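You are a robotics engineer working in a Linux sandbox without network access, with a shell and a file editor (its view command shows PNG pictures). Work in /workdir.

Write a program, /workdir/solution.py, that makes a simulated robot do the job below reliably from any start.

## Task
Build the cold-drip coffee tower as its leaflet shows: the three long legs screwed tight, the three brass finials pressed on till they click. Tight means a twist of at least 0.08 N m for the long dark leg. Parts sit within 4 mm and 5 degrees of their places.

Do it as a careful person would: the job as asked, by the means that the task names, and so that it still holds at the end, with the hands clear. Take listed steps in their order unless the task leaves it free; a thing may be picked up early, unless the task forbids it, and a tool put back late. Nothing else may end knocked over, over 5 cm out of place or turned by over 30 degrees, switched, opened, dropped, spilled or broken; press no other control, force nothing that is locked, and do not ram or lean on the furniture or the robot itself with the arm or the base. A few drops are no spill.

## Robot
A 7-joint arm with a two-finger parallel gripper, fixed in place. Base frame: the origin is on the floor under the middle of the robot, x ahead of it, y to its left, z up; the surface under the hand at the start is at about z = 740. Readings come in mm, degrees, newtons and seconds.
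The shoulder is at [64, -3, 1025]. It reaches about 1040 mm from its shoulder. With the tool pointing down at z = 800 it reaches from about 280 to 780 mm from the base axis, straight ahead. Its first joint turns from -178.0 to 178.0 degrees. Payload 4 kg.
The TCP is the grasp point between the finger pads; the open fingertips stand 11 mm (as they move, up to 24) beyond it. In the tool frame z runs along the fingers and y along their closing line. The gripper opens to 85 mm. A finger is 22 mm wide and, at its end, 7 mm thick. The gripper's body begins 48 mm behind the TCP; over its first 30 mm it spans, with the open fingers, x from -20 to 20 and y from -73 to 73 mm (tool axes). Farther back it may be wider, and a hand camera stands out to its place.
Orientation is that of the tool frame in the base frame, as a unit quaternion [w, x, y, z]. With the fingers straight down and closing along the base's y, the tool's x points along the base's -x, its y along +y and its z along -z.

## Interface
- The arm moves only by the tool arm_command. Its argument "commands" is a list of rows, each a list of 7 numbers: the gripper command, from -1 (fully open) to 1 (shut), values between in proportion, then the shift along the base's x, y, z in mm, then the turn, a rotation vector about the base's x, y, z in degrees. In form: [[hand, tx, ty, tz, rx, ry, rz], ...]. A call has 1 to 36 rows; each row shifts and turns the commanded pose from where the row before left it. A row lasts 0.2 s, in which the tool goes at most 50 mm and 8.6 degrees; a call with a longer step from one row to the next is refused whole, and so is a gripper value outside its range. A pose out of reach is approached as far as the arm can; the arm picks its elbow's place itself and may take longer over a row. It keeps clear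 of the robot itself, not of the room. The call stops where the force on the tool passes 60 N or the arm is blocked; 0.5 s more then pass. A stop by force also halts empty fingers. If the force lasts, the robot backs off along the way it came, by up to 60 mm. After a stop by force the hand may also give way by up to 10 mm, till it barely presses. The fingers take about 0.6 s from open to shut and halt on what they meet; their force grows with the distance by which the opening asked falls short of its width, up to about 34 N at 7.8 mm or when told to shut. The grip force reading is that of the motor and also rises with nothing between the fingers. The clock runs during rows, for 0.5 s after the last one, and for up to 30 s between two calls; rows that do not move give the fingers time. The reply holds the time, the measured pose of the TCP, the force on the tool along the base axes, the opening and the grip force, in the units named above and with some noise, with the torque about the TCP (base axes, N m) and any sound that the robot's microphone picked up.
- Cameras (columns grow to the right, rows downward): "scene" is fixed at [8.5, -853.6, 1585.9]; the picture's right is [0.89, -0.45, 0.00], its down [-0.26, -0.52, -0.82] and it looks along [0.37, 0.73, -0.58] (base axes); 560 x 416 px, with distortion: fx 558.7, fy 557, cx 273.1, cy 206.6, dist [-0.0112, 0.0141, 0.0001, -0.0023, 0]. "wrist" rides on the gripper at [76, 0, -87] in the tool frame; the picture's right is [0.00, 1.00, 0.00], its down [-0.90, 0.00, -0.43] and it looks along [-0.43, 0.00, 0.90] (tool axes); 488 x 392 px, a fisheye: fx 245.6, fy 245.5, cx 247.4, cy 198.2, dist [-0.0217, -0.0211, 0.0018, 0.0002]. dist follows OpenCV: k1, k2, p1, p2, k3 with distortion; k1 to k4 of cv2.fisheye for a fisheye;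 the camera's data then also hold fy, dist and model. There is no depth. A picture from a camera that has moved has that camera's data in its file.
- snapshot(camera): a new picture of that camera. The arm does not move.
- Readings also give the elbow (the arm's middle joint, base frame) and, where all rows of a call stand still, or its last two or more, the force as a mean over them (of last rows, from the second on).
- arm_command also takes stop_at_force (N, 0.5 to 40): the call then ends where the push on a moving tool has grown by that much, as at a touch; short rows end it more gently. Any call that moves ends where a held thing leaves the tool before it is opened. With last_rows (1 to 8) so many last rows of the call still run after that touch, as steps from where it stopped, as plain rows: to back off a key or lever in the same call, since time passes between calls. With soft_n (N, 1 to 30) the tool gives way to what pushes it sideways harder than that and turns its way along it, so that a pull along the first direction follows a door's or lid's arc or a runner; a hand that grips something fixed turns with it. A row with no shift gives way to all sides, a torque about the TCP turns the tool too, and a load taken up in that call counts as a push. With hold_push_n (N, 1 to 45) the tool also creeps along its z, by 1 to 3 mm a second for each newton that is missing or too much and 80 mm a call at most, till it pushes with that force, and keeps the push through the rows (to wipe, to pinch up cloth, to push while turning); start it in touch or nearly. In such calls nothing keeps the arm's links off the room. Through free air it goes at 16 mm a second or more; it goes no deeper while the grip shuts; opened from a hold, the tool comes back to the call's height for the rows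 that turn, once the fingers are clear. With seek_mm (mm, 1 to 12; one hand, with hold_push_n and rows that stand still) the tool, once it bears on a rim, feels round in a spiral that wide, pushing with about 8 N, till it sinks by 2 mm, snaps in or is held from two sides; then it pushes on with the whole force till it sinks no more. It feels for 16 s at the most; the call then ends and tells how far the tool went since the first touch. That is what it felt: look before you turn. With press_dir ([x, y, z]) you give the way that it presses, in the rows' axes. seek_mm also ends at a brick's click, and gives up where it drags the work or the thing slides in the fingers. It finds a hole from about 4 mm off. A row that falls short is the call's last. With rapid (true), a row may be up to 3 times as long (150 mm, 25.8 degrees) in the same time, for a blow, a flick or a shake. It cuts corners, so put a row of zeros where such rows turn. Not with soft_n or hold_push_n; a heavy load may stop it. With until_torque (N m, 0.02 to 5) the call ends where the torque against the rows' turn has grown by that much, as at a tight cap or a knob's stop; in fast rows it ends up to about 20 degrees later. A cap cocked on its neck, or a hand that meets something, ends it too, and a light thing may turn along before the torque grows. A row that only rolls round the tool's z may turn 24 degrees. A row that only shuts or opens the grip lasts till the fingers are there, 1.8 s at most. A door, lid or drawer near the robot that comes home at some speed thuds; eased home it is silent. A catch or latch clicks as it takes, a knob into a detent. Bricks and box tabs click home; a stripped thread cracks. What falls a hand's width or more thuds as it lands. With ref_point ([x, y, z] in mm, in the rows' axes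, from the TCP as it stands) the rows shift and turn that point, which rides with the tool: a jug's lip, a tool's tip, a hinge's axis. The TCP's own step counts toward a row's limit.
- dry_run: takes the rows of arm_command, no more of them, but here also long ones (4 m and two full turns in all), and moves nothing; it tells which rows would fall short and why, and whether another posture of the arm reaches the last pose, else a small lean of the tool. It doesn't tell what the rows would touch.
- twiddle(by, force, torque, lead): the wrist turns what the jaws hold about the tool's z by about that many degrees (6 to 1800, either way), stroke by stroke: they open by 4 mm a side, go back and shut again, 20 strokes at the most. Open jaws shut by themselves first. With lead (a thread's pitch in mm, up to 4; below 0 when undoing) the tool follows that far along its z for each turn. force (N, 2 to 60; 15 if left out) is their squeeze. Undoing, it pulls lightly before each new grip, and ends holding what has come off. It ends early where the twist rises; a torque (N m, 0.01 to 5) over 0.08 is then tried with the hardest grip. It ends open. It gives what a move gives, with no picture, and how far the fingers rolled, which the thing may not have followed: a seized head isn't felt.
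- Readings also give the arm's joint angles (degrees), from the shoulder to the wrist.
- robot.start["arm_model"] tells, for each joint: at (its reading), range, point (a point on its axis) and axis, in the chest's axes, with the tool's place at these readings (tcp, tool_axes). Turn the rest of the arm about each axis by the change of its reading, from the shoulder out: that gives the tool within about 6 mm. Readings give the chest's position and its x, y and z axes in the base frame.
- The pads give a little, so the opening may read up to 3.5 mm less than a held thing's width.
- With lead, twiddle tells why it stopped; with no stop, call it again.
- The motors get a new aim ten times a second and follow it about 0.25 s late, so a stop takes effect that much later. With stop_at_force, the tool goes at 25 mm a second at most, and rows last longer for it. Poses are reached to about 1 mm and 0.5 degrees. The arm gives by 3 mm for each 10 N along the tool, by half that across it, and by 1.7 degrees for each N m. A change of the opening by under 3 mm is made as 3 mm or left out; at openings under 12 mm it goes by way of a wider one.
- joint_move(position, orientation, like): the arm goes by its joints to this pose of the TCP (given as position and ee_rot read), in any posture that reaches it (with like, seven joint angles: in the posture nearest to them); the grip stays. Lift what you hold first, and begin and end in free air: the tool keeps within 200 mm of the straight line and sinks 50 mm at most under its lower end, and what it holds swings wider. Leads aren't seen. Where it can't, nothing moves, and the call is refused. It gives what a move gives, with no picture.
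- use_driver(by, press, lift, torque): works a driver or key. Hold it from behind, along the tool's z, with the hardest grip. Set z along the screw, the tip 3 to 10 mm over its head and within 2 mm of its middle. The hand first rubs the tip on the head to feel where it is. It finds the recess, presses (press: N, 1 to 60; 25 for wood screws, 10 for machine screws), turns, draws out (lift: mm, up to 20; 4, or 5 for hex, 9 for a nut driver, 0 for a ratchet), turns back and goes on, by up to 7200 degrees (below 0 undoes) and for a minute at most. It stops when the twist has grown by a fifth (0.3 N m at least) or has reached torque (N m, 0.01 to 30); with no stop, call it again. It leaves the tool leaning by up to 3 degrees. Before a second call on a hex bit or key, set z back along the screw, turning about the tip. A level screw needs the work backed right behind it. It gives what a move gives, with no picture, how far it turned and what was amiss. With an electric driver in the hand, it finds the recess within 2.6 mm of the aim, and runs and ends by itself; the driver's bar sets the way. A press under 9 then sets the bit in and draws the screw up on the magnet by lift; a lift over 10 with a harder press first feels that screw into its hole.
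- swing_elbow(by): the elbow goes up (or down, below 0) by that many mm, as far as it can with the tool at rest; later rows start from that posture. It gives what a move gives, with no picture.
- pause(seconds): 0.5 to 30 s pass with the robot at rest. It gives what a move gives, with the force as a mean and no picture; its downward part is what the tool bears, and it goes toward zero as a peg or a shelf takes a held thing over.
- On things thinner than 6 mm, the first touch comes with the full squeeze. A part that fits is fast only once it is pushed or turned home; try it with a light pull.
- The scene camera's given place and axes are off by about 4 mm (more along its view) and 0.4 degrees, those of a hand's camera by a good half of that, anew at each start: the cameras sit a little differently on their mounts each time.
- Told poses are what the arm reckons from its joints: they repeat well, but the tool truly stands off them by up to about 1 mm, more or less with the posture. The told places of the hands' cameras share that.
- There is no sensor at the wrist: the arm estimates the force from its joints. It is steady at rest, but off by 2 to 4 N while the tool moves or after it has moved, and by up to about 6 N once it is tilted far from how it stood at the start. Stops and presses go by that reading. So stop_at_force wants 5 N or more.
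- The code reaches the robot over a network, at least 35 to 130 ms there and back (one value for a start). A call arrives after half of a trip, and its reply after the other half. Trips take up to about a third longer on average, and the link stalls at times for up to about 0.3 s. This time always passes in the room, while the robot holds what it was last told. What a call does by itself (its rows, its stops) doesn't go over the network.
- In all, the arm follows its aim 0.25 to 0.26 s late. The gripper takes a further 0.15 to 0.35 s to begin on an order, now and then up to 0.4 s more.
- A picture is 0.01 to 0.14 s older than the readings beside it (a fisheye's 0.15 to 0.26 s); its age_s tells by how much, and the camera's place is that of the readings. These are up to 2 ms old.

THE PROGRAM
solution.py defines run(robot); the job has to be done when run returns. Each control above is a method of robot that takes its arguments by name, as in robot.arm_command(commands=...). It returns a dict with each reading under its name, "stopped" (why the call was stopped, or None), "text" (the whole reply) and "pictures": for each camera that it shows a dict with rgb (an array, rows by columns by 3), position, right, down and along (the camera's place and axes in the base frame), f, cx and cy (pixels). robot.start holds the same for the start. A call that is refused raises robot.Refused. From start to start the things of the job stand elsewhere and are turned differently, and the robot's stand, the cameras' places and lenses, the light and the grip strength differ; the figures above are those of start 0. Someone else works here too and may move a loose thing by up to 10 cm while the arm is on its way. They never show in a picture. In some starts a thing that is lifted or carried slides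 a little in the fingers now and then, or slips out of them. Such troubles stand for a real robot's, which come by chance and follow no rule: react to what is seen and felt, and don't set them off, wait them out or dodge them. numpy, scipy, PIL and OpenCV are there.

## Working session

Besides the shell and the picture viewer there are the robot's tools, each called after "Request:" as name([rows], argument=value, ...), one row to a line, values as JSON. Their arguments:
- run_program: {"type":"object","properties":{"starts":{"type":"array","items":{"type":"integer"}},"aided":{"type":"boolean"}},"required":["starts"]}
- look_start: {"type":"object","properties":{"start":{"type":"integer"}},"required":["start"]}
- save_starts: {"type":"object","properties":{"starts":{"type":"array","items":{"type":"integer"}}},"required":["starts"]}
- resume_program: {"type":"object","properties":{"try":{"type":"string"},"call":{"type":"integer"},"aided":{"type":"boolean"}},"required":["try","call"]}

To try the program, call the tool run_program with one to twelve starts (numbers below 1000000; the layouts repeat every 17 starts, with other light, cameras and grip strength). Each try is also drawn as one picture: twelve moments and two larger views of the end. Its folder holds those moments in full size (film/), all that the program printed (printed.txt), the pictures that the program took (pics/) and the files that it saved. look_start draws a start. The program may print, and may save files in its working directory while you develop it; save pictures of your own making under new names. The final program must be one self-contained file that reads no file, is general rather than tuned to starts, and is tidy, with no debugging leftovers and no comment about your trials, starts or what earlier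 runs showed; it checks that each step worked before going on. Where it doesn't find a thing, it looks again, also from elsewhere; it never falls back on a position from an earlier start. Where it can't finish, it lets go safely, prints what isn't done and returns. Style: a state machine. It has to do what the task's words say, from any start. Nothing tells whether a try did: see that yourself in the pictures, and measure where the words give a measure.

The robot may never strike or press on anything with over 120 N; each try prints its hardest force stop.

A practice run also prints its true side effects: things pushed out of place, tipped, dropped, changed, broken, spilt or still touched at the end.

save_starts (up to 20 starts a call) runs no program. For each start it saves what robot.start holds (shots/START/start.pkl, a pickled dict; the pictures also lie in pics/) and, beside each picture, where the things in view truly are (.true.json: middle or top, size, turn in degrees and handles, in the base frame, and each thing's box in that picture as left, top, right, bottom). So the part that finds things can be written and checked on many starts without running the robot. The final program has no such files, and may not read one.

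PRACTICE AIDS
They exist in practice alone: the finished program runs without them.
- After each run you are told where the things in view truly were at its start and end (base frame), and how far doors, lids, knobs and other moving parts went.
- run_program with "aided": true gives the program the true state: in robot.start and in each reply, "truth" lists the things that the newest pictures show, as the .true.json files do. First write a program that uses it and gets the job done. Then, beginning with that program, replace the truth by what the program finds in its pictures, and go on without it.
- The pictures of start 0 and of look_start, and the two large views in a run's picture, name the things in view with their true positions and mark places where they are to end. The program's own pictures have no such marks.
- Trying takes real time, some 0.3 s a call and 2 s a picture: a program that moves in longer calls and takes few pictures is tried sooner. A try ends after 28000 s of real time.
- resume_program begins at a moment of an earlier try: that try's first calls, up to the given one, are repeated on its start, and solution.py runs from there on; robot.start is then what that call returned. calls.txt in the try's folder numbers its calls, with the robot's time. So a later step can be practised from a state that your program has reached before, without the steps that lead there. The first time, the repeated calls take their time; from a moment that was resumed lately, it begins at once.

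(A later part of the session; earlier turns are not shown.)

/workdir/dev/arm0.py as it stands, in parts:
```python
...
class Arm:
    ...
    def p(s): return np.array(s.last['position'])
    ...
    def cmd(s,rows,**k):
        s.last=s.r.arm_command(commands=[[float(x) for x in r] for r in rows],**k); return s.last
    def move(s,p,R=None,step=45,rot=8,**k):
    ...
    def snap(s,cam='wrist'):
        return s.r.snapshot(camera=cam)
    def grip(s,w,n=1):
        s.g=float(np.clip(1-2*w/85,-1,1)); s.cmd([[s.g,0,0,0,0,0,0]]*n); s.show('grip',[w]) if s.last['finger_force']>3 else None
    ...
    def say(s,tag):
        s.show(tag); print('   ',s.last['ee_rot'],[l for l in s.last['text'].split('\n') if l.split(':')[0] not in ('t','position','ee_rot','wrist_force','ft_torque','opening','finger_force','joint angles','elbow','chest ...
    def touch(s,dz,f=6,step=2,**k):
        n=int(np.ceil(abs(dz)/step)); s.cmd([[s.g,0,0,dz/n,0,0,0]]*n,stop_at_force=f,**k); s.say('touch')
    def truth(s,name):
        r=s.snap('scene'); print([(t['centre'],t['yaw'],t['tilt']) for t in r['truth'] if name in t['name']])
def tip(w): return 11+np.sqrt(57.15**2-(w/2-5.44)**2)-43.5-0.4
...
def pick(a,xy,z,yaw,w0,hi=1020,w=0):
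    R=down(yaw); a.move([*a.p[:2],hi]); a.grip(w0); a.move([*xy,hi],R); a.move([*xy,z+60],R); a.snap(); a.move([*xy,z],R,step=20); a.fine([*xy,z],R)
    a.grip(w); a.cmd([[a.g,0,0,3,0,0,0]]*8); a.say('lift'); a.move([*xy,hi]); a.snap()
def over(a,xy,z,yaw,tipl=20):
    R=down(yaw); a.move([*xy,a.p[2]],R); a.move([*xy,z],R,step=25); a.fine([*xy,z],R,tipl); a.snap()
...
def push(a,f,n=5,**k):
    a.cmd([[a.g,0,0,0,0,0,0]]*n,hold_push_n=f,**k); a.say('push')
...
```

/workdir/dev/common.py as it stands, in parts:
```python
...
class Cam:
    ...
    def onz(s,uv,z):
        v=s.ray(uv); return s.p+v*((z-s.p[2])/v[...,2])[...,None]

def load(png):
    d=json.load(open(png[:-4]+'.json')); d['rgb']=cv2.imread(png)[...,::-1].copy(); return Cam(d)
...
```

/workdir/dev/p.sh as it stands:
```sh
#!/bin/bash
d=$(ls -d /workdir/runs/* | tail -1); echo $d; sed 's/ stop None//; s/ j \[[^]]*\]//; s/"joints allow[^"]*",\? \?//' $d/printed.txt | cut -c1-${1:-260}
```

```bash
cd /workdir; dev/p.sh 190 | head -50
```

```text
/workdir/runs/007_start0
home None t 8.0 p [480.3, 99.9, 1079.8] F [0.9, -0.1, 1.3] T [0.07, 0.16, 0.01] o 85.3 0.1
fine 5 [0.1 1.  0.3] [-0.12 -0.11  0.01]
grip [0] t 22.1 p [657.1, 3.6, 857.7] F [-0.6, -0.4, 0.8] T [0.16, -0.03, 0.08] o 18.1 34.2
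lift None t 24.3 p [656.6, 3.9, 882.8] F [-0.8, -0.4, 0.6] T [0.16, -0.15, -0.02] o 18.1 33.9
    [-0.001, 0.999, -0.035, -0.001] []
push None t 35.0 p [533.1, 145.1, 872.2] F [0.3, -0.5, 1.9] T [0.08, -0.01, 0.1] o 18.1 33.9
    [-0.001, 0.989, 0.145, 0.001] ['mean force: [0.19, -1.12, 1.35]', ]
[([533.0, 145.0, 839.0], -73.0, 0), ([653.0, -51.0, 824.0], -94.0, 0)]
grip [0] t 41.3 p [533.4, 144.9, 872.8] F [-1.5, -0.9, 0.3] T [0.03, -0.11, 0.02] o 17.6 33.6
stroke 0 [-0.06, 0.05, 0.07, 0.03] [0.4, -0.5, 4.6] [58.0, 63.1, 87.1, 93.2, -63.4, 86.0, -45.6]
grip [0] t 51.8 p [533.3, 145.0, 872.4] F [-1.0, -0.8, 1.3] T [0.16, -0.04, 0.03] o 18.1 33.9
stroke 1 [0.05, -0.05, 0.06, 0.01] [-0.5, -1.6, 1.8] [57.9, 62.8, 86.7, 93.2, -63.1, 85.7, -45.5]
grip [0] t 64.0 p [533.3, 144.8, 872.1] F [0.5, -0.9, 0.1] T [0.2, -0.05, 0.04] o 17.6 33.7
stroke 2 [-0.03, 0.07, 0.08, -0.04] [1.1, -1.2, 0.6] [58.1, 62.8, 86.6, 93.2, -62.9, 85.3, -45.7]
grip [0] t 74.4 p [533.2, 145.0, 871.7] F [-0.5, -0.1, 0.5] T [0.08, -0.19, 0.07] o 18.1 34.4
stroke 3 [0.04, 0.1, 0.08, 0.1] [1.2, -1.2, 0.2] [58.0, 62.7, 86.5, 93.3, -63.0, 85.3, -45.7]
grip [0] t 85.5 p [533.3, 145.0, 872.0] F [0.6, -2.6, 2.1] T [0.19, 0.12, -0.01] o 17.6 34.4
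stroke 4 [0.05, 0.02, 0.1, 0.01] [0.4, -0.3, 2.3] [57.8, 62.7, 86.4, 93.2, -63.1, 85.6, -45.7]
grip [0] t 96.0 p [533.4, 144.7, 871.3] F [-0.4, -1.0, 1.2] T [0.11, 0.12, 0.02] o 18.1 34.1
stroke 5 [-0.05, 0.09, -0.03, 0.1] [0.4, -0.2, 2.3] [57.8, 62.6, 86.2, 93.2, -63.0, 85.3, -45.9]
grip [0] t 107.4 p [533.0, 145.8, 871.9] F [-0.7, 0.3, 0.9] T [0.1, 0.01, -0.02] o 17.6 33.7
stroke 6 [0.08, 0.1, -0.02, 0.09] [2.3, -3.6, 2.0] [58.1, 62.6, 86.3, 93.2, -62.7, 85.0, -46.0]
grip [0] t 117.5 p [533.1, 145.3, 871.3] F [-0.3, -2.1, 1.4] T [0.35, 0.01, 0.01] o 18.1 33.3
stroke 7 [0.12, 0.1, 0.3, 0.23] [-0.4, 0.2, 1.5] [58.0, 62.5, 86.1, 93.0, -62.6, 85.2, -45.8]
grip [0] t 129.8 p [533.4, 144.9, 872.7] F [-0.4, 0.4, 0.1] T [0.06, -0.1, 0.02] o 17.6 33.6
stroke 8 [0.11, 0.24, 0.3, 0.32] [-1.4, 0.8, 1.2] [58.1, 62.2, 86.0, 93.0, -62.2, 84.9, -46.0]
[([533.0, 145.0, 834.0], -73.0, 0), ([653.0, -51.0, 824.0], -94.0, 0)]
grip [0] t 149.0 p [653.2, -50.8, 857.7] F [0.3, -0.9, 0.8] T [0.15, 0.07, 0.03] o 18.1 33.0
lift None t 151.4 p [653.7, -51.3, 881.7] F [0.5, -0.2, 0.2] T [0.06, 0.2, -0.05] o 18.1 33.8
    [0.0, 0.999, -0.037, 0.001] []
fine 5 [ 0.1  -0.36 -0.1 ] [-0.36  0.03  0.3 ]
push None t 163.6 p [440.5, 204.7, 870.7] F [-1.5, 1.2, 5.7] T [0.03, 0.31, 0.0] o 18.1 33.8
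    [-0.001, 0.97, 0.242, 0.001] ['mean force: [-0.05, 1.29, 1.96]', ]
[([533.0, 145.0, 834.0], -73.0, 0), ([440.0, 205.0, 838.0], -62.0, 0)]
grip [0] t 170.4 p [441.2, 203.8, 870.3] F [1.6, -2.1, 0.7] T [0.34, 0.15, 0.07] o 18.1 33.7
stroke 0 [0.02, 0.1, -0.05, 0.04] [-1.8, 5.6, 1.1] [74.7, 66.5, 96.9, 106.1, -65.9, 90.0, -34.9]
grip [0] t 183.0 p [440.6, 204.4, 870.1] F [-0.9, -1.1, -0.1] T [0.17, -0.07, 0.03] o 18.1 33.9
stroke 1 [0.07, 0.07, 0.04, 0.06] [-2.2, 1.0, -0.4] [74.6, 66.4, 96.7, 106.0, -65.6, 89.9, -35.0]
grip [0] t 194.6 p [440.8, 204.0, 870.7] F [-0.6, -1.4, 0.7] T [0.12, 0.19, -0.07] o 17.6 33.4
stroke 2 [0.05, 0.07, 0.05, 0.02] [-2.5, 1.5, 2.4] [74.7, 66.2, 96.6, 106.0, -65.6, 89.7, -35.2]
grip [0] t 205.7 p [440.5, 205.0, 870.5] F [1.7, 0.8, 0.1] T [0.16, 0.05, 0.11] o 18.1 33.9
stroke 3 [0.02, 0.11, 0.07, 0.0] [-2.7, 0.8, 3.2] [74.9, 66.2, 96.6, 106.2, -65.4, 89.4, -35.2]
grip [0] t 218.7 p [440.1, 203.9, 869.9] F [-0.5, -1.2, 0.8] T [0.04, 0.3, 0.07] o 17.6 34.0
stroke 4 [-0.03, 0.1, 0.07, -0.02] [-2.2, 0.8, 0.0] [74.7, 66.2, 96.4, 106.0, -65.6, 89.5, -35.1]
grip [0] t 229.7 p [441.0, 204.5, 870.1] F [1.2, -0.4, -0.9] T [0.17, -0.01, 0.07] o 18.1 33.3
stroke 5 [0.02, -0.04, 0.02, 0.11] [-4.5, -1.1, 0.5] [74.7, 65.9, 96.2, 106.1, -65.4, 89.3, -35.4]
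grip [0] t 240.8 p [440.9, 203.7, 869.7] F [-1.5, -1.0, 1.1] T [0.03, 0.12, 0.11] o 17.6 34.0
stroke 6 [0.04, 0.08, 0.0, 0.15] [-1.8, 1.9, -0.1] [74.7, 65.9, 96.1, 106.0, -65.6, 89.2, -35.7]
grip [0] t 251.0 p [441.1, 204.9, 869.9] F [1.7, 1.4, 1.0] T [0.23, -0.07, 0.01] o 18.1 33.8
```

```bash
cd /workdir; grep -n joint_move runs/007_start0/calls.txt; grep -A1 "stroke 8" runs/007_start0/printed.txt | cut -c1-150; cat dev/arm0.py > solution.py; cat >> solution.py <<'EOF'
def down_to(a,f=6,dz=-30):
    a.touch(dz,step=1); push(a,f,8)
def run(robot):
    a=Arm(robot); a.g=0
    a.snap()
    pick(a,(362,195),815,-70,80); over(a,B,850,0,75); down_to(a); a.grip(70); a.truth('beaker'); a.move([*B,900]); a.snap()
    pick(a,(372,-186),748+tip(58),-30,80); over(a,B,880,0); down_to(a); a.grip(70); a.truth('funnel'); a.move([*B,920]); a.snap()
    ex=np.array([np.cos(np.radians(2)),np.sin(np.radians(2))]); ey=np.array([-ex[1],ex[0]])
    pick(a,np.array([385,465])-ex*11.5-ey*48.4,755+tip(53),2,68); a.truth('plate'); over(a,B+[0,-48.4],930,0); down_to(a,8,-36); a.truth('plate'); a.snap()
    a.grip(68); a.truth('plate'); a.move([*a.p[:2],1000]); a.snap()
    pick(a,(458,305),798,40,70,hi=1040); over(a,B,965,0,58); down_to(a); a.grip(60); a.truth('green'); a.move([*B,1000]); a.snap()
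    pick(a,(634,105),798+tip(10),0,40,hi=1080); over(a,B,1030,0,80); a.move([*B,985],step=5); down_to(a,5,-36); a.grip(22); a.truth('filter'); a.move([*B,1050]); a.snap()
    for L,S,yaw in (((587,8),STUD[0],0),((583.3,-47),STUD[1],30),((579.5,-102),STUD[2],-30)):
        pick(a,L,822,-4,40,hi=1080); over(a,S,980,yaw,68); down_to(a,10); a.truth('post'); a.grip(30); a.truth('post')
    a.move([*a.p[:2],1080]); a.snap()
EOF
```

```text
2:2 8.0 s joint_move
286:286 402.1 s joint_move
stroke 8 [0.11, 0.24, 0.3, 0.32] [-1.4, 0.8, 1.2] [58.1, 62.2, 86.0, 93.0, -62.2, 84.9, -46.0]
[([533.0, 145.0, 834.0], -73.0, 0), ([653.0, -51.0, 824.0], -94.0, 0)]
--
stroke 8 [0.29, 0.17, 0.18, 0.35] [0.9, 0.0, 3.2] [74.7, 65.7, 95.9, 106.0, -65.2, 88.7, -35.3]
[([533.0, 145.0, 834.0], -73.0, 0), ([441.0, 206.0, 834.0], -63.0, 0)]
--
stroke 8 [0.29, 0.2, 0.28, 0.38] [-5.4, -2.4, 3.6] [62.3, 64.6, 98.7, 114.1, -63.2, 87.2, -29.9]
[([533.0, 146.0, 834.0], -75.0, 0), ([442.0, 209.0, 834.0], -64.0, 0)]
```

```bash
cd /workdir; python3 - <<'EOF'
s=open('solution.py').read()
s=s.replace("def run(robot):","""_a=np.radians(-1.9); EX=np.array([np.cos(_a),np.sin(_a)]); EY=np.array([-EX[1],EX[0]])
B=np.array([475.5,147.8]); STUD=[B+EX*57.6,B-EX*34.4+EY*59.5,B-EX*34.4-EY*59.5]
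def run(robot):""").replace("over(a,B+[0,-48.4],930,0)","over(a,B-EY*48.4,930,-1.9)")
open('solution.py','w').write(s)
EOF
```

```text
(no output)
```

Request:
resume_program(try="007_start0", call=286, aided=true)

```text
start 0: the program ran to its end; ended at 667 s after 181 calls; force stops 0; side effects: none; picture: runs/008_start0/film.png
truly, at the start (base frame, mm): walnut plate middle [385.0, 465.0, 762.0], turned -88.0 degrees; walnut plate middle [555.0, 470.0, 762.0], turned -88.0 degrees; short black post middle [587.0, 8.0, 806.0], turned -94.0 degrees; short black post middle [583.0, -47.0, 806.0], turned -94.0 degrees; short black post middle [580.0, -102.0, 806.0], turned -94.0 degrees; red banded beaker middle [362.0, 195.0, 777.0], turned 97.0 degrees; red funnel lid middle [372.0, -186.0, 747.0], turned 72.0 degrees; green flanged cylinder middle [458.0, 305.0, 769.0], turned 111.0 degrees; stalked filter disc middle [634.0, 105.0, 775.0], turned -26.0 degrees; blue banded tank middle [560.0, 342.0, 780.0], turned -13.0 degrees; blue tank lid middle [440.0, -94.0, 747.0], turned -66.0 degrees; valve pin middle [337.0, -9.0, 804.0], turned -118.0 degrees; long dark leg middle [657.0, 4.0, 824.0], turned -94.0 degrees; brass finial middle [291.0, -90.0, 750.0], turned 9.0 degrees; long dark leg middle [653.0, -51.0, 824.0], turned -94.0 degrees; brass finial middle [286.0, 94.0, 750.0], turned -138.0 degrees
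truly, at the end (base frame, mm): walnut plate middle [487.0, 148.0, 882.0], turned -92.0 degrees; walnut plate middle [555.0, 470.0, 762.0], turned -88.0 degrees; short black post middle [534.0, 146.0, 938.0], turned -90.0 degrees; short black post middle [442.0, 209.0, 938.0], turned -59.0 degrees; short black post middle [439.0, 89.0, 938.0], turned -119.0 degrees; red banded beaker middle [476.0, 148.0, 800.0], turned 168.0 degrees; red funnel lid middle [476.0, 148.0, 839.0], turned 102.0 degrees; green flanged cylinder middle [476.0, 149.0, 895.0], turned 71.0 degrees; stalked filter disc middle [476.0, 149.0, 905.0], turned -26.0 degrees; blue banded tank middle [560.0, 342.0, 780.0], turned -13.0 degrees; blue tank lid middle [440.0, -94.0, 747.0], turned -66.0 degrees; valve pin middle [337.0, -9.0, 804.0], turned -118.0 degrees; long dark leg middle [533.0, 146.0, 834.0], turned -75.0 degrees; brass finial middle [291.0, -90.0, 750.0], turned 9.0 degrees; long dark leg middle [442.0, 209.0, 834.0], turned -64.0 degrees; brass finial middle [286.0, 94.0, 750.0], turned -138.0 degrees
03, 0.965, 0.261, 0.0] ["joints allow a turn about the tool's z of: [240.0, -240.0]", "stopped in row 30: the force on the tool changed by as much as was asked; the commanded pose now lies on the row's line, as far along as the tool got"]
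push None t 630.5 p [442.6, 208.5, 953.8] F [-1.5, -2.4, 10.5] T [0.21, 0.2, -0.03] o 18.1 34.2 j [21.9, 22.9, -9.4, 96.0, 4.4, 61.5, -2.4] stop None
    [0.002, 0.965, 0.261, -0.001] ['mean force: [-1.45, -2.29, 9.34]', "joints allow a turn about the tool's z of: [240.0, -240.0]"]
[([534.0, 146.0, 938.0], -90.0, 0), ([443.0, 209.0, 938.0], -59.0, 0), ([580.0, -102.0, 806.0], -93.0, 0)]
[([534.0, 146.0, 938.0], -90.0, 0), ([443.0, 209.0, 938.0], -59.0, 0), ([580.0, -102.0, 806.0], -93.0, 0)]
move [ 442.5  208.5 1080. ] t 633.4 p [442.7, 208.7, 1075.6] F [0.0, -0.3, -1.3] T [0.1, -0.02, 0.0] o 30.4 0.1 j [21.6, 17.8, -9.8, 79.9, 3.1, 82.8, -1.0] stop None
grip [0] t 645.7 p [579.6, -102.0, 822.4] F [0.6, -0.6, 0.9] T [0.16, 0.07, 0.07] o 18.1 33.7 j [-8.5, 43.0, 4.3, 86.7, -3.4, 50.5, 9.8] stop None
lift None t 648.0 p [579.4, -102.0, 846.3] F [0.3, -0.4, -1.2] T [0.07, 0.1, -0.05] o 18.1 34.2 j [-8.5, 41.0, 4.4, 85.5, -3.2, 53.6, 9.7] stop None
    [0.003, 0.999, -0.035, 0.0] ["joints allow a turn about the tool's z of: [230.0, -210.0]"]
touch None t 661.1 p [439.2, 89.3, 954.6] F [-1.0, -0.8, 2.6] T [0.06, 0.11, 0.13] o 18.1 33.5 j [15.5, 17.0, 2.9, 104.3, -0.7, 59.2, -42.3] stop stopped in row 28: the force on the tool changed by as much as was asked; the commanded pose now lies on the row's line, as far along as the tool got
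    [0.004, 0.966, -0.258, -0.002] ["joints allow a turn about the tool's z of: [200.0, -290.0]", "stopped in row 28: the force on the tool changed by as much as was asked; the commanded pose now lies on the row's line, as far along as the tool got"]
push None t 663.2 p [439.1, 89.1, 954.5] F [-3.9, -2.5, 10.5] T [-0.03, 0.15, 0.06] o 18.1 33.8 j [15.3, 16.8, 2.8, 104.5, -0.9, 58.9, -42.0] stop None
    [0.002, 0.966, -0.258, -0.001] ['mean force: [-3.46, -2.56, 9.52]', "joints allow a turn about the tool's z of: [200.0, -290.0]"]
[([534.0, 146.0, 938.0], -90.0, 0), ([443.0, 209.0, 938.0], -59.0, 0), ([439.0, 89.0, 938.0], -119.0, 0)]
[([534.0, 146.0, 938.0], -90.0, 0), ([442.0, 209.0, 938.0], -59.0, 0), ([439.0, 89.0, 938.0], -119.0, 0)]
move [ 439.   89. 1080.] t 666.4 p [439.4, 89.4, 1076.3] F [1.2, 0.0, 0.5] T [0.03, 0.31, 0.12] o 30.4 0.1 j [15.4, 10.9, 3.0, 88.6, -0.6, 80.6, -42.3] stop None
```

```bash
cd /workdir; dev/p.sh 400 | sed 's/ T \[[^]]*\]//; s/stop stopped in row \([0-9]*\).*/STOP \1/' | grep -v "^    \[" | cut -c1-170
```

```text
/workdir/runs/008_start0
grip [0] t 413.2 p [362.1, 194.9, 815.0] F [-0.2, -0.6, -0.1] o 57.1 33.5
lift None t 415.3 p [361.6, 195.1, 839.0] F [1.0, 0.2, -0.7] o 57.1 33.6
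touch None t 426.5 p [475.0, 148.0, 838.1] F [0.9, -0.2, 0.5] o 57.1 34.4 STOP 16
push None t 428.7 p [475.3, 148.2, 838.1] F [-0.2, -0.3, 4.2] o 57.1 33.9
[([476.0, 148.0, 800.0], 168.0, 0)]
move [475.5 147.8 900. ] t 432.1 p [475.1, 147.7, 897.2] F [0.7, -0.4, 0.7] o 69.9 0.0
grip [0] t 442.9 p [372.3, -186.8, 767.9] F [-0.2, 0.0, 4.1] o 56.7 33.9
lift None t 445.1 p [372.1, -186.7, 791.6] F [1.0, -0.4, -0.6] o 56.7 34.3
touch None t 458.7 p [475.7, 147.4, 860.0] F [-0.1, -0.3, 0.8] o 56.7 33.9 STOP 25
push None t 460.9 p [475.9, 147.4, 859.9] F [-1.6, -0.8, 6.5] o 56.7 34.1
[([476.0, 148.0, 839.0], 102.0, 0)]
grip [0] t 475.7 p [374.7, 416.2, 775.6] F [-0.5, -1.1, 1.6] o 51.7 33.5
lift None t 477.9 p [374.9, 416.5, 799.7] F [0.7, -0.9, -0.1] o 51.7 33.1
[([384.0, 465.0, 1007.0], -87.0, 1), ([555.0, 470.0, 762.0], -88.0, 0)]
touch None t 491.7 p [474.3, 98.8, 896.0] F [-0.2, -1.8, 1.1] o 51.7 33.2 STOP 36
push None t 493.9 p [474.3, 99.0, 895.8] F [-0.9, -3.6, 6.9] o 51.7 33.0
[([487.0, 148.0, 882.0], -92.0, 0), ([555.0, 470.0, 762.0], -88.0, 0)]
[([487.0, 148.0, 882.0], -92.0, 0), ([555.0, 470.0, 762.0], -88.0, 0)]
move [ 474.3   99.  1000. ] t 497.0 p [473.6, 99.7, 996.5] F [0.7, -0.3, 0.7] o 68.9 0.0
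grip [0] t 509.1 p [457.8, 304.8, 797.5] F [-0.7, 0.1, 0.1] o 46.4 34.0
lift None t 511.4 p [457.4, 305.2, 822.3] F [0.1, -1.6, -0.8] o 46.4 33.9
fine 5 [-0.07 -0.15  0.3 ] [ 0.34 -0.23 -0.11]
touch None t 529.1 p [475.5, 148.3, 934.9] F [0.0, -2.0, 1.3] o 46.4 33.8
push None t 531.3 p [475.4, 148.3, 925.7] F [-0.2, -1.8, 1.0] o 46.4 34.0
[([476.0, 149.0, 895.0], 71.0, 0)]
grip [0] t 542.6 p [634.3, 105.0, 822.7] F [0.6, 0.7, 1.2] o 12.8 33.6
lift None t 544.7 p [634.2, 105.3, 846.8] F [0.6, -1.2, -0.7] o 12.8 33.9
touch None t 563.2 p [475.8, 148.3, 952.4] F [0.1, 0.8, 1.0] o 12.8 34.4 STOP 36
push None t 565.4 p [476.0, 148.4, 952.4] F [-0.6, 0.5, 4.4] o 12.8 33.9
[([476.0, 149.0, 905.0], -26.0, 0)]
grip [0] t 577.5 p [586.8, 8.3, 822.1] F [0.7, -0.1, -0.2] o 18.1 34.2
lift None t 580.4 p [586.0, 8.3, 844.4] F [1.4, 0.0, -1.0] o 18.1 34.2
fine 5 [ 0.57  0.39 -0.7 ] [-0.   -0.   -0.23]
touch None t 598.4 p [533.4, 145.7, 954.1] F [-0.3, -0.7, 1.3] o 18.1 33.4 STOP 30
push None t 600.5 p [533.7, 145.7, 954.1] F [-1.7, -1.1, 9.3] o 18.1 33.7
[([534.0, 146.0, 938.0], -90.0, 0), ([583.0, -47.0, 806.0], -94.0, 0), ([580.0, -102.0, 806.0], -94.0, 0)]
[([534.0, 146.0, 938.0], -90.0, 0), ([583.0, -47.0, 806.0], -94.0, 0), ([580.0, -102.0, 806.0], -94.0, 0)]
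move [ 533.7  145.7 1080. ] t 603.5 p [533.1, 145.4, 1075.2] F [0.2, -0.2, 0.0] o 30.4 0.1
grip [0] t 610.9 p [583.1, -47.0, 821.6] F [0.6, -0.6, 0.7] o 18.1 34.1
lift None t 613.0 p [583.1, -47.1, 845.6] F [0.2, -0.6, -1.0] o 18.1 33.8
touch None t 628.2 p [442.5, 208.5, 953.9] F [0.3, -1.2, 1.1] o 18.1 33.7 STOP 30
push None t 630.5 p [442.6, 208.5, 953.8] F [-1.5, -2.4, 10.5] o 18.1 34.2
[([534.0, 146.0, 938.0], -90.0, 0), ([443.0, 209.0, 938.0], -59.0, 0), ([580.0, -102.0, 806.0], -93.0, 0)]
[([534.0, 146.0, 938.0], -90.0, 0), ([443.0, 209.0, 938.0], -59.0, 0), ([580.0, -102.0, 806.0], -93.0, 0)]
move [ 442.5  208.5 1080. ] t 633.4 p [442.7, 208.7, 1075.6] F [0.0, -0.3, -1.3] o 30.4 0.1
grip [0] t 645.7 p [579.6, -102.0, 822.4] F [0.6, -0.6, 0.9] o 18.1 33.7
lift None t 648.0 p [579.4, -102.0, 846.3] F [0.3, -0.4, -1.2] o 18.1 34.2
touch None t 661.1 p [439.2, 89.3, 954.6] F [-1.0, -0.8, 2.6] o 18.1 33.5 STOP 28
push None t 663.2 p [439.1, 89.1, 954.5] F [-3.9, -2.5, 10.5] o 18.1 33.8
[([534.0, 146.0, 938.0], -90.0, 0), ([443.0, 209.0, 938.0], -59.0, 0), ([439.0, 89.0, 938.0], -119.0, 0)]
[([534.0, 146.0, 938.0], -90.0, 0), ([442.0, 209.0, 938.0], -59.0, 0), ([439.0, 89.0, 938.0], -119.0, 0)]
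move [ 439.   89. 1080.] t 666.4 p [439.4, 89.4, 1076.3] F [1.2, 0.0, 0.5] o 30.4 0.1
```

```bash
cd /workdir; tail -1 runs/008_start0/calls.txt; python3 -c "
import sys; sys.path.insert(0,'dev')
from common import *
c=load('runs/002_start0/pics/065_wrist.png'); print(c.onz(np.array([(1098-878)/1.8,(1044-706)/1.8]),750), c.onz(np.array([(1183-878)/1.8,(1046-706)/1.8]),750), c.onz(np.array([(1451-878)/1.8,(1040-706)/1.8]),750))
"; cat dev/arm0.py > solution.py; cat >> solution.py <<'EOF'
def down_to(a,f=6,dz=-30):
    a.touch(dz,step=1); push(a,f,8)
_a=np.radians(-1.9); EX=np.array([np.cos(_a),np.sin(_a)]); EY=np.array([-EX[1],EX[0]])
B=np.array([475.7,148.2]); STUD=[B+EX*57.6,B-EX*34.4+EY*59.5,B-EX*34.4-EY*59.5]
def run(robot):
    a=Arm(robot); a.g=0; a.last=robot.pause(seconds=0.5)
    ex=np.array([np.cos(np.radians(2)),np.sin(np.radians(2))]); ey=np.array([-ex[1],ex[0]])
    pick(a,np.array([555,470])-ex*11.5-ey*48.4,755+tip(53),2,68,hi=1080); a.truth('plate'); over(a,B-EY*48.4,1016,-1.9); down_to(a,8,-36); a.truth('plate'); a.snap()
    a.grip(68); a.move([*a.p[:2],1080]); a.snap()
    for k,(L,S,yaw) in enumerate((((286,94),STUD[0],0),((291,-90),STUD[1],30))):
        pick(a,L,743+tip(19),-10,36,hi=1080); over(a,S,1024,yaw,25); a.touch(-30,step=1); a.truth('finial')
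        for f in ((8,14,20,28,36,44) if k==0 else (6,)):
            push(a,f,10); a.truth('finial')
        a.cmd([[1,0,0,a.last['wrist_force'][2]*0.3,0,0,0]]); a.say('back')
        a.grip(36); a.move(a.p+[0,0,40]); a.snap(); a.grip(0); a.move([*S,1028]); a.touch(-30,step=1)
        for i in range(14):
            a.cmd([[1,0,0,-1,0,0,0],[1,0,0,0,0,0,0]]); a.say('press')
            if a.last['wrist_force'][2]>45: break
        a.move([*S,1080]); a.truth('finial'); a.snap()
    pick(a,(560,342),820,0,82,hi=1120); over(a,B,1060,0,80); down_to(a); a.grip(75); a.truth('tank'); a.move([*B,1110]); a.snap()
    pick(a,(440,-94),749+tip(60),-30,82,hi=1120); over(a,B,1085,0); down_to(a); a.grip(75); a.truth('tank lid'); a.move([*B,1120]); a.snap()
    pick(a,(337,-9),843+tip(18),0,40,hi=1200); a.truth('valve'); over(a,B,1180,0,115); a.touch(-36,step=1); a.truth('valve');a.touch(-72,step=2); a.truth('valve'); push(a,6,8); a.truth('valve'); a.grip(40); a.move([*B,1150]); a.snap(); a.move([400,-100,1150]); a.truth('valve')
EOF
```

```text
467 666.5 s snapshot
[294.00858195 162.02019773 750.        ] [291.49328268  94.31914822 750.        ] [295.51606794 -87.81620403 750.        ]
```

Request:
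resume_program(try="008_start0", call=467, aided=true)

```text
start 0: the program ran to its end; ended at 950 s after 208 calls; force stops 0; side effects: tower valve on the floor; picture: runs/009_start0/film.png
truly, at the start (base frame, mm): walnut plate middle [385.0, 465.0, 762.0], turned -88.0 degrees; walnut plate middle [555.0, 470.0, 762.0], turned -88.0 degrees; short black post middle [587.0, 8.0, 806.0], turned -94.0 degrees; short black post middle [583.0, -47.0, 806.0], turned -94.0 degrees; short black post middle [580.0, -102.0, 806.0], turned -94.0 degrees; red banded beaker middle [362.0, 195.0, 777.0], turned 97.0 degrees; red funnel lid middle [372.0, -186.0, 747.0], turned 72.0 degrees; green flanged cylinder middle [458.0, 305.0, 769.0], turned 111.0 degrees; stalked filter disc middle [634.0, 105.0, 775.0], turned -26.0 degrees; blue banded tank middle [560.0, 342.0, 780.0], turned -13.0 degrees; blue tank lid middle [440.0, -94.0, 747.0], turned -66.0 degrees; valve pin middle [337.0, -9.0, 804.0], turned -118.0 degrees; long dark leg middle [657.0, 4.0, 824.0], turned -94.0 degrees; brass finial middle [291.0, -90.0, 750.0], turned 9.0 degrees; long dark leg middle [653.0, -51.0, 824.0], turned -94.0 degrees; brass finial middle [286.0, 94.0, 750.0], turned -138.0 degrees
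truly, at the end (base frame, mm): walnut plate middle [487.0, 148.0, 882.0], turned -92.0 degrees; walnut plate middle [555.0, 470.0, 762.0], turned -88.0 degrees; short black post middle [533.0, 146.0, 938.0], turned -101.0 degrees; short black post middle [442.0, 209.0, 938.0], turned -60.0 degrees; short black post middle [438.0, 89.0, 938.0], turned -119.0 degrees; red banded beaker middle [476.0, 148.0, 800.0], turned 168.0 degrees; red funnel lid middle [476.0, 148.0, 839.0], turned 102.0 degrees; green flanged cylinder middle [476.0, 148.0, 895.0], turned 71.0 degrees; stalked filter disc middle [476.0, 147.0, 905.0], turned -27.0 degrees; blue banded tank middle [506.0, 74.0, 916.0], turned 44.0 degrees; blue tank lid middle [512.0, 199.0, 894.0], turned -39.0 degrees; long dark leg middle [533.0, 146.0, 834.0], turned -75.0 degrees; brass finial middle [442.0, 209.0, 990.0], turned 48.0 degrees; long dark leg middle [442.0, 209.0, 834.0], turned -64.0 degrees; brass finial middle [533.0, 146.0, 990.0], turned -141.0 degrees; long dark leg middle [438.0, 89.0, 834.0], turned -79.0 degrees
66.0, 0)]
grip [0] t 880.8 p [439.5, -93.8, 767.4] F [0.0, -1.3, 0.6] T [0.31, 0.0, -0.03] o 59.6 34.2 j [-22.3, 38.1, -11.6, 116.6, 15.9, 26.9, -31.6] stop None
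lift None t 883.0 p [440.0, -94.0, 792.2] F [0.4, -0.9, -1.5] T [0.23, 0.06, -0.02] o 59.6 34.3 j [-23.5, 34.9, -13.1, 115.8, 14.6, 30.9, -30.3] stop None
    [0.0, 0.965, -0.262, 0.0] ["joints allow a turn about the tool's z of: [220.0, -260.0]", 'stops so far: 2']
touch None t 900.2 p [476.0, 148.5, 1054.7] F [1.4, -0.8, 1.8] T [0.21, 0.18, 0.03] o 59.6 33.8 j [-2.7, 21.7, -32.9, 81.6, 11.8, 80.2, -30.3] stop None
    [0.001, 1.0, 0.0, 0.0] ["joints allow a turn about the tool's z of: [160.0, -250.0]", 'stops so far: 2']
push None t 902.4 p [476.4, 148.3, 1046.9] F [1.3, -1.4, 1.3] T [0.33, 0.23, 0.05] o 59.6 33.6 j [-2.6, 21.9, -32.7, 82.7, 12.0, 78.8, -30.5] stop None
    [0.001, 1.0, 0.0, 0.0] ['mean force: [1.4, -1.37, 1.4]', "joints allow a turn about the tool's z of: [160.0, -250.0]", 'stops so far: 2']
[([512.0, 199.0, 894.0], -39.0, 0)]
grip [0] t 913.6 p [337.1, -9.4, 867.0] F [-0.4, 0.0, 0.5] T [0.07, 0.06, 0.05] o 18.1 34.2 j [-21.9, 14.9, -23.0, 131.2, 9.6, 35.2, -8.3] stop None
lift None t 915.8 p [337.3, -9.8, 891.3] F [-0.2, 0.0, -0.8] T [0.1, 0.0, 0.04] o 18.1 33.8 j [-23.5, 11.3, -24.1, 128.9, 6.7, 40.6, -5.2] stop None
    [-0.002, 1.0, 0.0, 0.003] ["joints allow a turn about the tool's z of: [180.0, -270.0]", 'stops so far: 2']
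[([337.0, -8.0, 1137.0], -118.0, 0)]
fine 5 [0.07 0.14 0.7 ] [-0.23  0.11  0.23]
touch None t 935.0 p [475.6, 147.6, 1143.6] F [0.4, -0.4, 0.1] T [0.21, 0.16, 0.12] o 18.1 33.6 j [-2.1, 20.8, -34.3, 66.6, 11.4, 95.7, -29.4] stop None
    [-0.002, 1.0, -0.002, 0.001] ["joints allow a turn about the tool's z of: [160.0, -240.0]", 'stops so far: 2']
[([475.0, 148.0, 1081.0], -118.0, 0)]
touch None t 942.9 p [475.7, 147.7, 1071.9] F [0.2, -1.3, 0.7] T [0.32, -0.06, -0.02] o 18.1 34.4 j [-3.2, 21.1, -33.4, 79.3, 11.4, 82.8, -30.0] stop None
    [-0.002, 1.0, -0.002, 0.001] ["joints allow a turn about the tool's z of: [160.0, -250.0]", 'stops so far: 2']
[([475.0, 148.0, 1009.0], -118.0, 0)]
push None t 945.2 p [475.4, 147.6, 1062.7] F [0.5, -1.5, 1.5] T [0.25, 0.14, 0.12] o 18.1 33.4 j [-3.2, 21.3, -33.3, 80.7, 11.5, 81.2, -30.2] stop None
    [-0.002, 1.0, -0.002, 0.001] ['mean force: [0.54, -1.33, 1.26]', "joints allow a turn about the tool's z of: [160.0, -250.0]", 'stops so far: 2']
[([475.0, 148.0, 1001.0], -118.0, 0)]
[([132.0, 250.0, 6.0], 71.0, 86)]
```

```bash
cd /workdir; d=$(ls -d runs/* | tail -1); sed 's/ stop None//; s/ j \[[^]]*\]//; s/ T \[[^]]*\]//; s/stop stopped in row \([0-9]*\).*/STOP \1/' $d/printed.txt | grep -v "^    \[" | cut -c1-150; grep -n -i "click\|sound\|heard" $d/printed.txt | cut -c1-300
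```

```text
move [545.2 421.2 775.2] t 678.2 p [547.4, 426.3, 794.0] F [-1.8, 2.7, 24.6] o 69.9 5.5
fine 5 [ -2.    -4.27 -16.57] [1.35 1.28 0.05]
grip [0] t 687.8 p [548.4, 426.6, 791.0] F [0.3, 0.6, -1.0] o 0.0 26.1
lift None t 690.0 p [548.2, 426.6, 814.7] F [0.7, -0.1, -1.5] o 0.0 26.7
[([487.0, 148.0, 882.0], -92.0, 0), ([555.0, 470.0, 762.0], -88.0, 0)]
fine 5 [-0.2   0.27 -0.4 ] [ 0.11 -0.   -0.18]
touch None t 709.5 p [474.3, 99.9, 979.7] F [0.2, -1.0, 1.4] o 0.0 26.1
push None t 711.7 p [474.7, 99.9, 966.5] F [-0.7, -1.6, 1.0] o 0.0 26.1
[([487.0, 148.0, 882.0], -92.0, 0), ([555.0, 470.0, 762.0], -88.0, 0)]
grip [0] t 725.8 p [286.5, 94.0, 767.3] F [-0.1, 0.1, -0.2] o 18.9 33.9
lift None t 728.8 p [284.9, 93.8, 790.2] F [-0.4, -0.3, -1.0] o 18.9 34.1
touch None t 742.5 p [533.9, 146.5, 1007.7] F [0.9, -0.7, 0.2] o 18.9 34.0 STOP 21
[([291.0, -90.0, 750.0], 9.0, 0), ([533.0, 147.0, 991.0], -128.0, 0)]
push None t 745.2 p [533.8, 146.8, 1007.6] F [0.7, -1.0, 7.5] o 18.9 34.7
[([291.0, -90.0, 750.0], 9.0, 0), ([533.0, 147.0, 991.0], -128.0, 0)]
push None t 747.9 p [533.9, 146.5, 1007.4] F [0.5, -0.7, 13.7] o 18.9 33.6
[([291.0, -90.0, 750.0], 9.0, 0), ([534.0, 147.0, 990.0], -128.0, 0)]
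push None t 750.6 p [534.7, 146.5, 1005.5] F [-0.7, -1.2, 19.0] o 18.9 33.7
[([291.0, -90.0, 750.0], 9.0, 0), ([534.0, 147.0, 990.0], -128.0, 1)]
push None t 753.3 p [535.1, 146.8, 993.8] F [-0.9, -2.6, 27.1] o 18.9 33.9
[([291.0, -90.0, 750.0], 9.0, 0), ([534.0, 147.0, 989.0], -129.0, 1)]
push None t 756.0 p [535.4, 146.6, 981.0] F [-1.4, -2.7, 32.0] o 18.5 33.7
[([291.0, -90.0, 750.0], 9.0, 0), ([534.0, 147.0, 989.0], -129.0, 0)]
push None t 758.7 p [536.2, 146.2, 954.3] F [-1.2, -2.5, 36.9] o 18.1 33.2
[([291.0, -90.0, 750.0], 9.0, 0), ([534.0, 147.0, 989.0], -130.0, 0)]
back None t 759.5 p [535.7, 146.2, 954.4] F [0.8, -1.7, 19.1] o 18.1 33.7
move [535.7 146.3 994.4] t 762.0 p [533.1, 146.3, 982.6] F [1.0, 0.3, 0.1] o 36.3 0.2
grip [0] t 763.4 p [533.1, 146.5, 982.7] F [0.8, 0.1, 0.4] o 18.5 34.4
touch None t 771.8 p [532.7, 145.6, 997.4] F [1.3, -0.4, 0.1] o 18.5 34.1
press None t 772.8 p [533.2, 145.7, 996.6] F [1.8, 0.1, 0.1] o 18.5 33.5
press None t 773.8 p [533.1, 145.7, 995.2] F [1.7, 0.3, -0.2] o 18.5 34.2
press None t 774.8 p [532.9, 145.9, 993.8] F [1.9, -0.2, -0.1] o 18.5 33.8
press None t 775.7 p [532.9, 145.9, 993.8] F [1.8, 0.0, -0.1] o 18.5 34.0
press None t 776.7 p [533.3, 145.9, 992.7] F [1.4, -0.4, 0.2] o 18.5 33.9
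press None t 777.7 p [533.3, 145.8, 991.0] F [1.3, -0.4, -0.1] o 18.5 34.0
press None t 778.7 p [533.2, 145.9, 990.0] F [1.3, -0.5, 0.0] o 18.5 33.2
press None t 779.7 p [533.2, 145.9, 990.1] F [1.3, -0.5, -0.1] o 18.5 34.0
press None t 780.6 p [533.3, 145.9, 988.7] F [1.0, -0.7, -0.2] o 18.5 33.4
press None t 781.7 p [533.4, 145.9, 987.4] F [0.9, -1.2, -0.6] o 18.5 33.9
press None t 782.7 p [533.3, 145.9, 986.1] F [0.6, -0.7, -0.8] o 18.5 33.6
press None t 783.6 p [533.3, 145.9, 985.9] F [0.7, -0.6, -0.5] o 18.5 33.9
press None t 784.6 p [533.4, 146.0, 984.7] F [0.5, -0.8, -0.6] o 18.5 33.3
press None t 785.6 p [533.2, 145.9, 983.3] F [0.4, -0.8, -0.1] o 18.5 33.6
[([291.0, -90.0, 750.0], 9.0, 0), ([533.0, 147.0, 1088.0], -130.0, 0)]
grip [0] t 796.6 p [291.3, -90.1, 767.7] F [1.5, 0.2, 0.9] o 18.9 34.0
lift None t 798.7 p [291.0, -90.1, 791.5] F [0.9, -0.6, -0.3] o 18.9 33.6
touch None t 812.4 p [444.0, 209.1, 1008.3] F [0.8, -0.1, 1.3] o 18.9 34.2 STOP 20
[([443.0, 209.0, 991.0], 49.0, 0), ([533.0, 146.0, 990.0], -142.0, 0)]
push None t 815.1 p [443.7, 209.0, 1008.2] F [1.0, 0.1, 4.7] o 18.9 34.5
[([443.0, 209.0, 991.0], 49.0, 0), ([533.0, 146.0, 990.0], -142.0, 0)]
back None t 816.1 p [443.7, 208.8, 1008.3] F [1.0, -0.2, 2.9] o 18.9 33.1
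grip [0] t 819.7 p [442.8, 208.6, 1047.3] F [0.1, 0.3, -0.1] o 0.0 27.5
touch None t 822.6 p [443.8, 209.7, 1024.8] F [0.2, -0.3, 1.0] o 0.0 27.1 STOP 7
press None t 823.6 p [443.8, 209.7, 1024.7] F [0.1, -0.1, 2.7] o 0.0 24.1
press None t 824.6 p [443.9, 209.9, 1024.6] F [0.1, -0.1, 4.6] o 0.0 24.1
press None t 825.6 p [443.7, 209.5, 1024.6] F [0.5, 0.4, 6.2] o 0.0 24.1
press None t 826.6 p [444.1, 209.9, 1024.5] F [0.3, -0.1, 8.1] o 0.0 23.9
press None t 827.6 p [444.1, 209.8, 1024.5] F [0.2, 0.2, 9.9] o 0.0 23.9
press None t 828.6 p [444.2, 209.8, 1024.4] F [0.1, 0.0, 11.8] o 0.0 23.8
press None t 829.5 p [444.5, 209.7, 1024.4] F [-0.2, 0.2, 13.6] o 0.0 23.4
press None t 830.5 p [444.7, 209.9, 1024.2] F [-0.6, 0.1, 15.0] o 0.0 24.2
press None t 831.5 p [444.7, 209.9, 1024.2] F [-0.6, 0.2, 15.0] o 0.0 23.6
press None t 832.5 p [444.6, 210.6, 1023.5] F [-1.3, -0.1, 17.5] o 0.0 23.9
press None t 833.5 p [444.6, 210.2, 1023.5] F [-1.4, 0.2, 19.4] o 0.0 24.2
press None t 834.5 p [444.5, 210.7, 1023.5] F [-1.4, -0.4, 21.3] o 0.0 23.7
press None t 835.5 p [444.6, 210.5, 1023.4] F [-1.6, -0.3, 23.0] o 0.0 23.8
press None t 836.5 p [444.8, 210.8, 1023.4] F [-1.1, -0.5, 25.0] o 0.0 24.0
move [ 443.3  208.8 1080. ] t 837.4 p [441.5, 207.2, 1067.0] F [0.9, -0.2, 0.3] o 0.0 27.1
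[([442.0, 209.0, 990.0], 49.0, 0), ([533.0, 146.0, 990.0], -142.0, 0)]
grip [0] t 849.1 p [560.0, 341.6, 820.3] F [1.5, -0.4, 0.9] o 60.1 33.4
lift None t 851.3 p [559.5, 341.9, 843.8] F [1.8, -0.2, -1.1] o 60.1 33.9
touch None t 865.9 p [475.4, 148.2, 1030.6] F [0.4, 0.3, -0.5] o 60.1 33.3
push None t 868.1 p [476.0, 148.6, 1020.1] F [-0.2, -0.2, 4.8] o 60.1 33.7
[([492.0, 141.0, 977.0], -26.0, 21), ([440.0, -94.0, 747.0], -66.0, 0)]
grip [0] t 880.8 p [439.5, -93.8, 767.4] F [0.0, -1.3, 0.6] o 59.6 34.2
lift None t 883.0 p [440.0, -94.0, 792.2] F [0.4, -0.9, -1.5] o 59.6 34.3
touch None t 900.2 p [476.0, 148.5, 1054.7] F [1.4, -0.8, 1.8] o 59.6 33.8
push None t 902.4 p [476.4, 148.3, 1046.9] F [1.3, -1.4, 1.3] o 59.6 33.6
[([512.0, 199.0, 894.0], -39.0, 0)]
grip [0] t 913.6 p [337.1, -9.4, 867.0] F [-0.4, 0.0, 0.5] o 18.1 34.2
lift None t 915.8 p [337.3, -9.8, 891.3] F [-0.2, 0.0, -0.8] o 18.1 33.8
[([337.0, -8.0, 1137.0], -118.0, 0)]
fine 5 [0.07 0.14 0.7 ] [-0.23  0.11  0.23]
touch None t 935.0 p [475.6, 147.6, 1143.6] F [0.4, -0.4, 0.1] o 18.1 33.6
[([475.0, 148.0, 1081.0], -118.0, 0)]
touch None t 942.9 p [475.7, 147.7, 1071.9] F [0.2, -1.3, 0.7] o 18.1 34.4
[([475.0, 148.0, 1009.0], -118.0, 0)]
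push None t 945.2 p [475.4, 147.6, 1062.7] F [0.5, -1.5, 1.5] o 18.1 33.4
[([475.0, 148.0, 1001.0], -118.0, 0)]
[([132.0, 250.0, 6.0], 71.0, 86)]
26:    [0.0, 1.0, -0.001, 0.008] ['mean force: [-0.33, -1.06, 18.19]', "joints allow a turn about the tool's z of: [160.0, -240.0]", 'heard: snap', 'stops so far: 2']
105:    [0.001, 0.966, 0.26, 0.005] ["joints allow a turn about the tool's z of: [180.0, -230.0]", 'heard: snap', 'stops so far: 2']
```

```bash
cd /workdir; python3 - <<'EOF'
s=open('solution.py').read()
s=s.replace("-ex*11.5-ey*48.4","-ex*11.5+ey*48.4").replace("over(a,B-EY*48.4,1016,-1.9)","over(a,B+EY*48.4,1020,-1.9)")
s=s.replace("((286,94),STUD[0],0),((291,-90),STUD[1],30))","((286,94),STUD[0],0),((291,-90),STUD[1],30),((288.5,162),STUD[2],-30))")
s=s.replace("((8,14,20,28,36,44) if k==0 else (6,))","(6,)")
s=s.replace("        for i in range(14):\n            a.cmd([[1,0,0,-1,0,0,0],[1,0,0,0,0,0,0]]); a.say('press')\n            if a.last['wrist_force'][2]>45: break\n","        for i in range(14):\n            a.cmd([[1,0,0,-2,0,0,0],[1,0,0,0,0,0,0]]); print(a.last['position'],a.last['wrist_force'],a.last.get('heard'))\n            if a.last['wrist_force'][2]>45 or (k and 'heard' in a.last): break\n")
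open('solution.py','w').write(s)
EOF
```

```text
(no output)
```

Request:
resume_program(try="008_start0", call=467, aided=true)

```text
start 0: the program ran to its end; ended at 988 s after 237 calls; force stops 0; side effects: none; picture: runs/010_start0/film.png
truly, at the start (base frame, mm): walnut plate middle [385.0, 465.0, 762.0], turned -88.0 degrees; walnut plate middle [555.0, 470.0, 762.0], turned -88.0 degrees; short black post middle [587.0, 8.0, 806.0], turned -94.0 degrees; short black post middle [583.0, -47.0, 806.0], turned -94.0 degrees; short black post middle [580.0, -102.0, 806.0], turned -94.0 degrees; red banded beaker middle [362.0, 195.0, 777.0], turned 97.0 degrees; red funnel lid middle [372.0, -186.0, 747.0], turned 72.0 degrees; green flanged cylinder middle [458.0, 305.0, 769.0], turned 111.0 degrees; stalked filter disc middle [634.0, 105.0, 775.0], turned -26.0 degrees; blue banded tank middle [560.0, 342.0, 780.0], turned -13.0 degrees; blue tank lid middle [440.0, -94.0, 747.0], turned -66.0 degrees; valve pin middle [337.0, -9.0, 804.0], turned -118.0 degrees; long dark leg middle [657.0, 4.0, 824.0], turned -94.0 degrees; brass finial middle [291.0, -90.0, 750.0], turned 9.0 degrees; long dark leg middle [653.0, -51.0, 824.0], turned -94.0 degrees; brass finial middle [286.0, 94.0, 750.0], turned -138.0 degrees
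truly, at the end (base frame, mm): walnut plate middle [475.0, 125.0, 882.0], turned -95.0 degrees; walnut plate middle [508.0, 231.0, 762.0], turned -95.0 degrees; short black post middle [521.0, 121.0, 938.0], turned -75.0 degrees; short black post middle [433.0, 189.0, 938.0], turned -84.0 degrees; short black post middle [423.0, 69.0, 938.0], turned -111.0 degrees; red banded beaker middle [463.0, 125.0, 800.0], turned 165.0 degrees; red funnel lid middle [463.0, 126.0, 839.0], turned 100.0 degrees; green flanged cylinder middle [465.0, 126.0, 895.0], turned 75.0 degrees; stalked filter disc middle [466.0, 126.0, 905.0], turned -16.0 degrees; blue banded tank middle [495.0, 422.0, 770.0], turned 95.0 degrees; blue tank lid middle [508.0, 328.0, 752.0], turned 62.0 degrees; valve pin middle [553.0, 364.0, 756.0], turned 128.0 degrees; long dark leg middle [521.0, 121.0, 834.0], turned -78.0 degrees; brass finial middle [438.0, 369.0, 749.0], turned 174.0 degrees; long dark leg middle [433.0, 189.0, 834.0], turned -67.0 degrees; brass finial middle [533.0, 146.0, 896.0], turned -132.0 degrees
3]', "joints allow a turn about the tool's z of: [150.0, -250.0]"]
[([511.0, 389.0, 770.0], 117.0, 90), ([440.0, -94.0, 747.0], -66.0, 0)]
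fine 5 [ 0.   0.6 -0.2] [-0.1  0.5 -0.2]
grip [0] t 924.6 p [440.3, -94.0, 767.7] F [0.0, -1.1, -0.6] T [0.32, 0.01, 0.11] o 59.6 34.2 j [-27.7, 39.3, -19.4, 116.2, 26.0, 28.8, -40.9] stop None
lift None t 926.8 p [440.2, -93.6, 791.7] F [0.9, -0.9, -0.8] T [0.27, 0.2, -0.02] o 59.6 33.8 j [-29.2, 36.3, -21.5, 115.5, 23.9, 32.5, -39.1] stop None
    [0.001, 0.965, -0.26, -0.001] ["joints allow a turn about the tool's z of: [220.0, -260.0]"]
touch None t 940.2 p [475.6, 148.1, 1055.9] F [0.4, 0.5, 0.6] T [0.04, 0.06, 0.12] o 59.6 34.2 j [-8.8, 23.9, -43.3, 81.2, 16.5, 81.4, -34.8] stop None
    [0.002, 1.0, -0.003, 0.0] ["joints allow a turn about the tool's z of: [150.0, -250.0]"]
push None t 942.4 p [475.8, 148.1, 1040.4] F [0.1, -0.4, 0.0] T [0.1, 0.1, 0.08] o 59.6 34.1 j [-8.6, 24.4, -42.9, 83.4, 16.8, 78.8, -35.2] stop None
    [0.002, 1.0, -0.003, 0.0] ['mean force: [0.72, 0.01, 0.21]', "joints allow a turn about the tool's z of: [150.0, -250.0]"]
[([503.0, 193.0, 894.0], -18.0, 180)]
grip [0] t 956.0 p [337.0, -8.8, 867.0] F [0.8, 0.3, 0.6] T [0.08, 0.2, 0.16] o 18.1 34.1 j [-29.7, 16.4, -32.9, 130.9, 14.7, 36.0, -14.2] stop None
lift None t 958.2 p [337.3, -8.9, 891.3] F [0.4, -0.8, -2.8] T [0.31, 0.06, 0.01] o 18.1 33.0 j [-32.3, 12.8, -34.7, 128.6, 10.7, 41.1, -10.0] stop None
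    [-0.002, 1.0, -0.001, 0.002] ["joints allow a turn about the tool's z of: [180.0, -270.0]"]
[([337.0, -9.0, 1137.0], -118.0, 1)]
touch None t 971.7 p [475.5, 148.2, 1143.4] F [-0.4, -1.1, 0.1] T [0.17, 0.04, 0.16] o 18.1 33.6 j [-7.2, 23.2, -44.7, 65.8, 16.1, 97.2, -32.7] stop None
    [0.0, 1.0, 0.003, -0.003] ["joints allow a turn about the tool's z of: [150.0, -230.0]"]
[([475.0, 148.0, 1081.0], -117.0, 1)]
touch None t 979.6 p [475.9, 147.9, 1071.4] F [0.4, 0.3, 0.3] T [0.12, -0.01, 0.1] o 18.1 34.0 j [-9.7, 24.1, -45.2, 78.6, 16.8, 84.5, -34.3] stop None
    [0.0, 1.0, 0.003, -0.003] ["joints allow a turn about the tool's z of: [150.0, -250.0]"]
[([475.0, 147.0, 1009.0], -117.0, 1)]
push None t 981.9 p [476.2, 147.8, 1058.4] F [0.6, 0.5, 0.1] T [-0.02, 0.15, 0.14] o 18.1 33.9 j [-9.7, 24.4, -44.9, 80.5, 17.0, 82.3, -34.5] stop None
    [0.0, 1.0, 0.004, -0.004] ['mean force: [0.65, 0.51, 0.29]', "joints allow a turn about the tool's z of: [150.0, -250.0]"]
[([475.0, 148.0, 996.0], -117.0, 0)]
[([553.0, 364.0, 756.0], 128.0, 98)]
```

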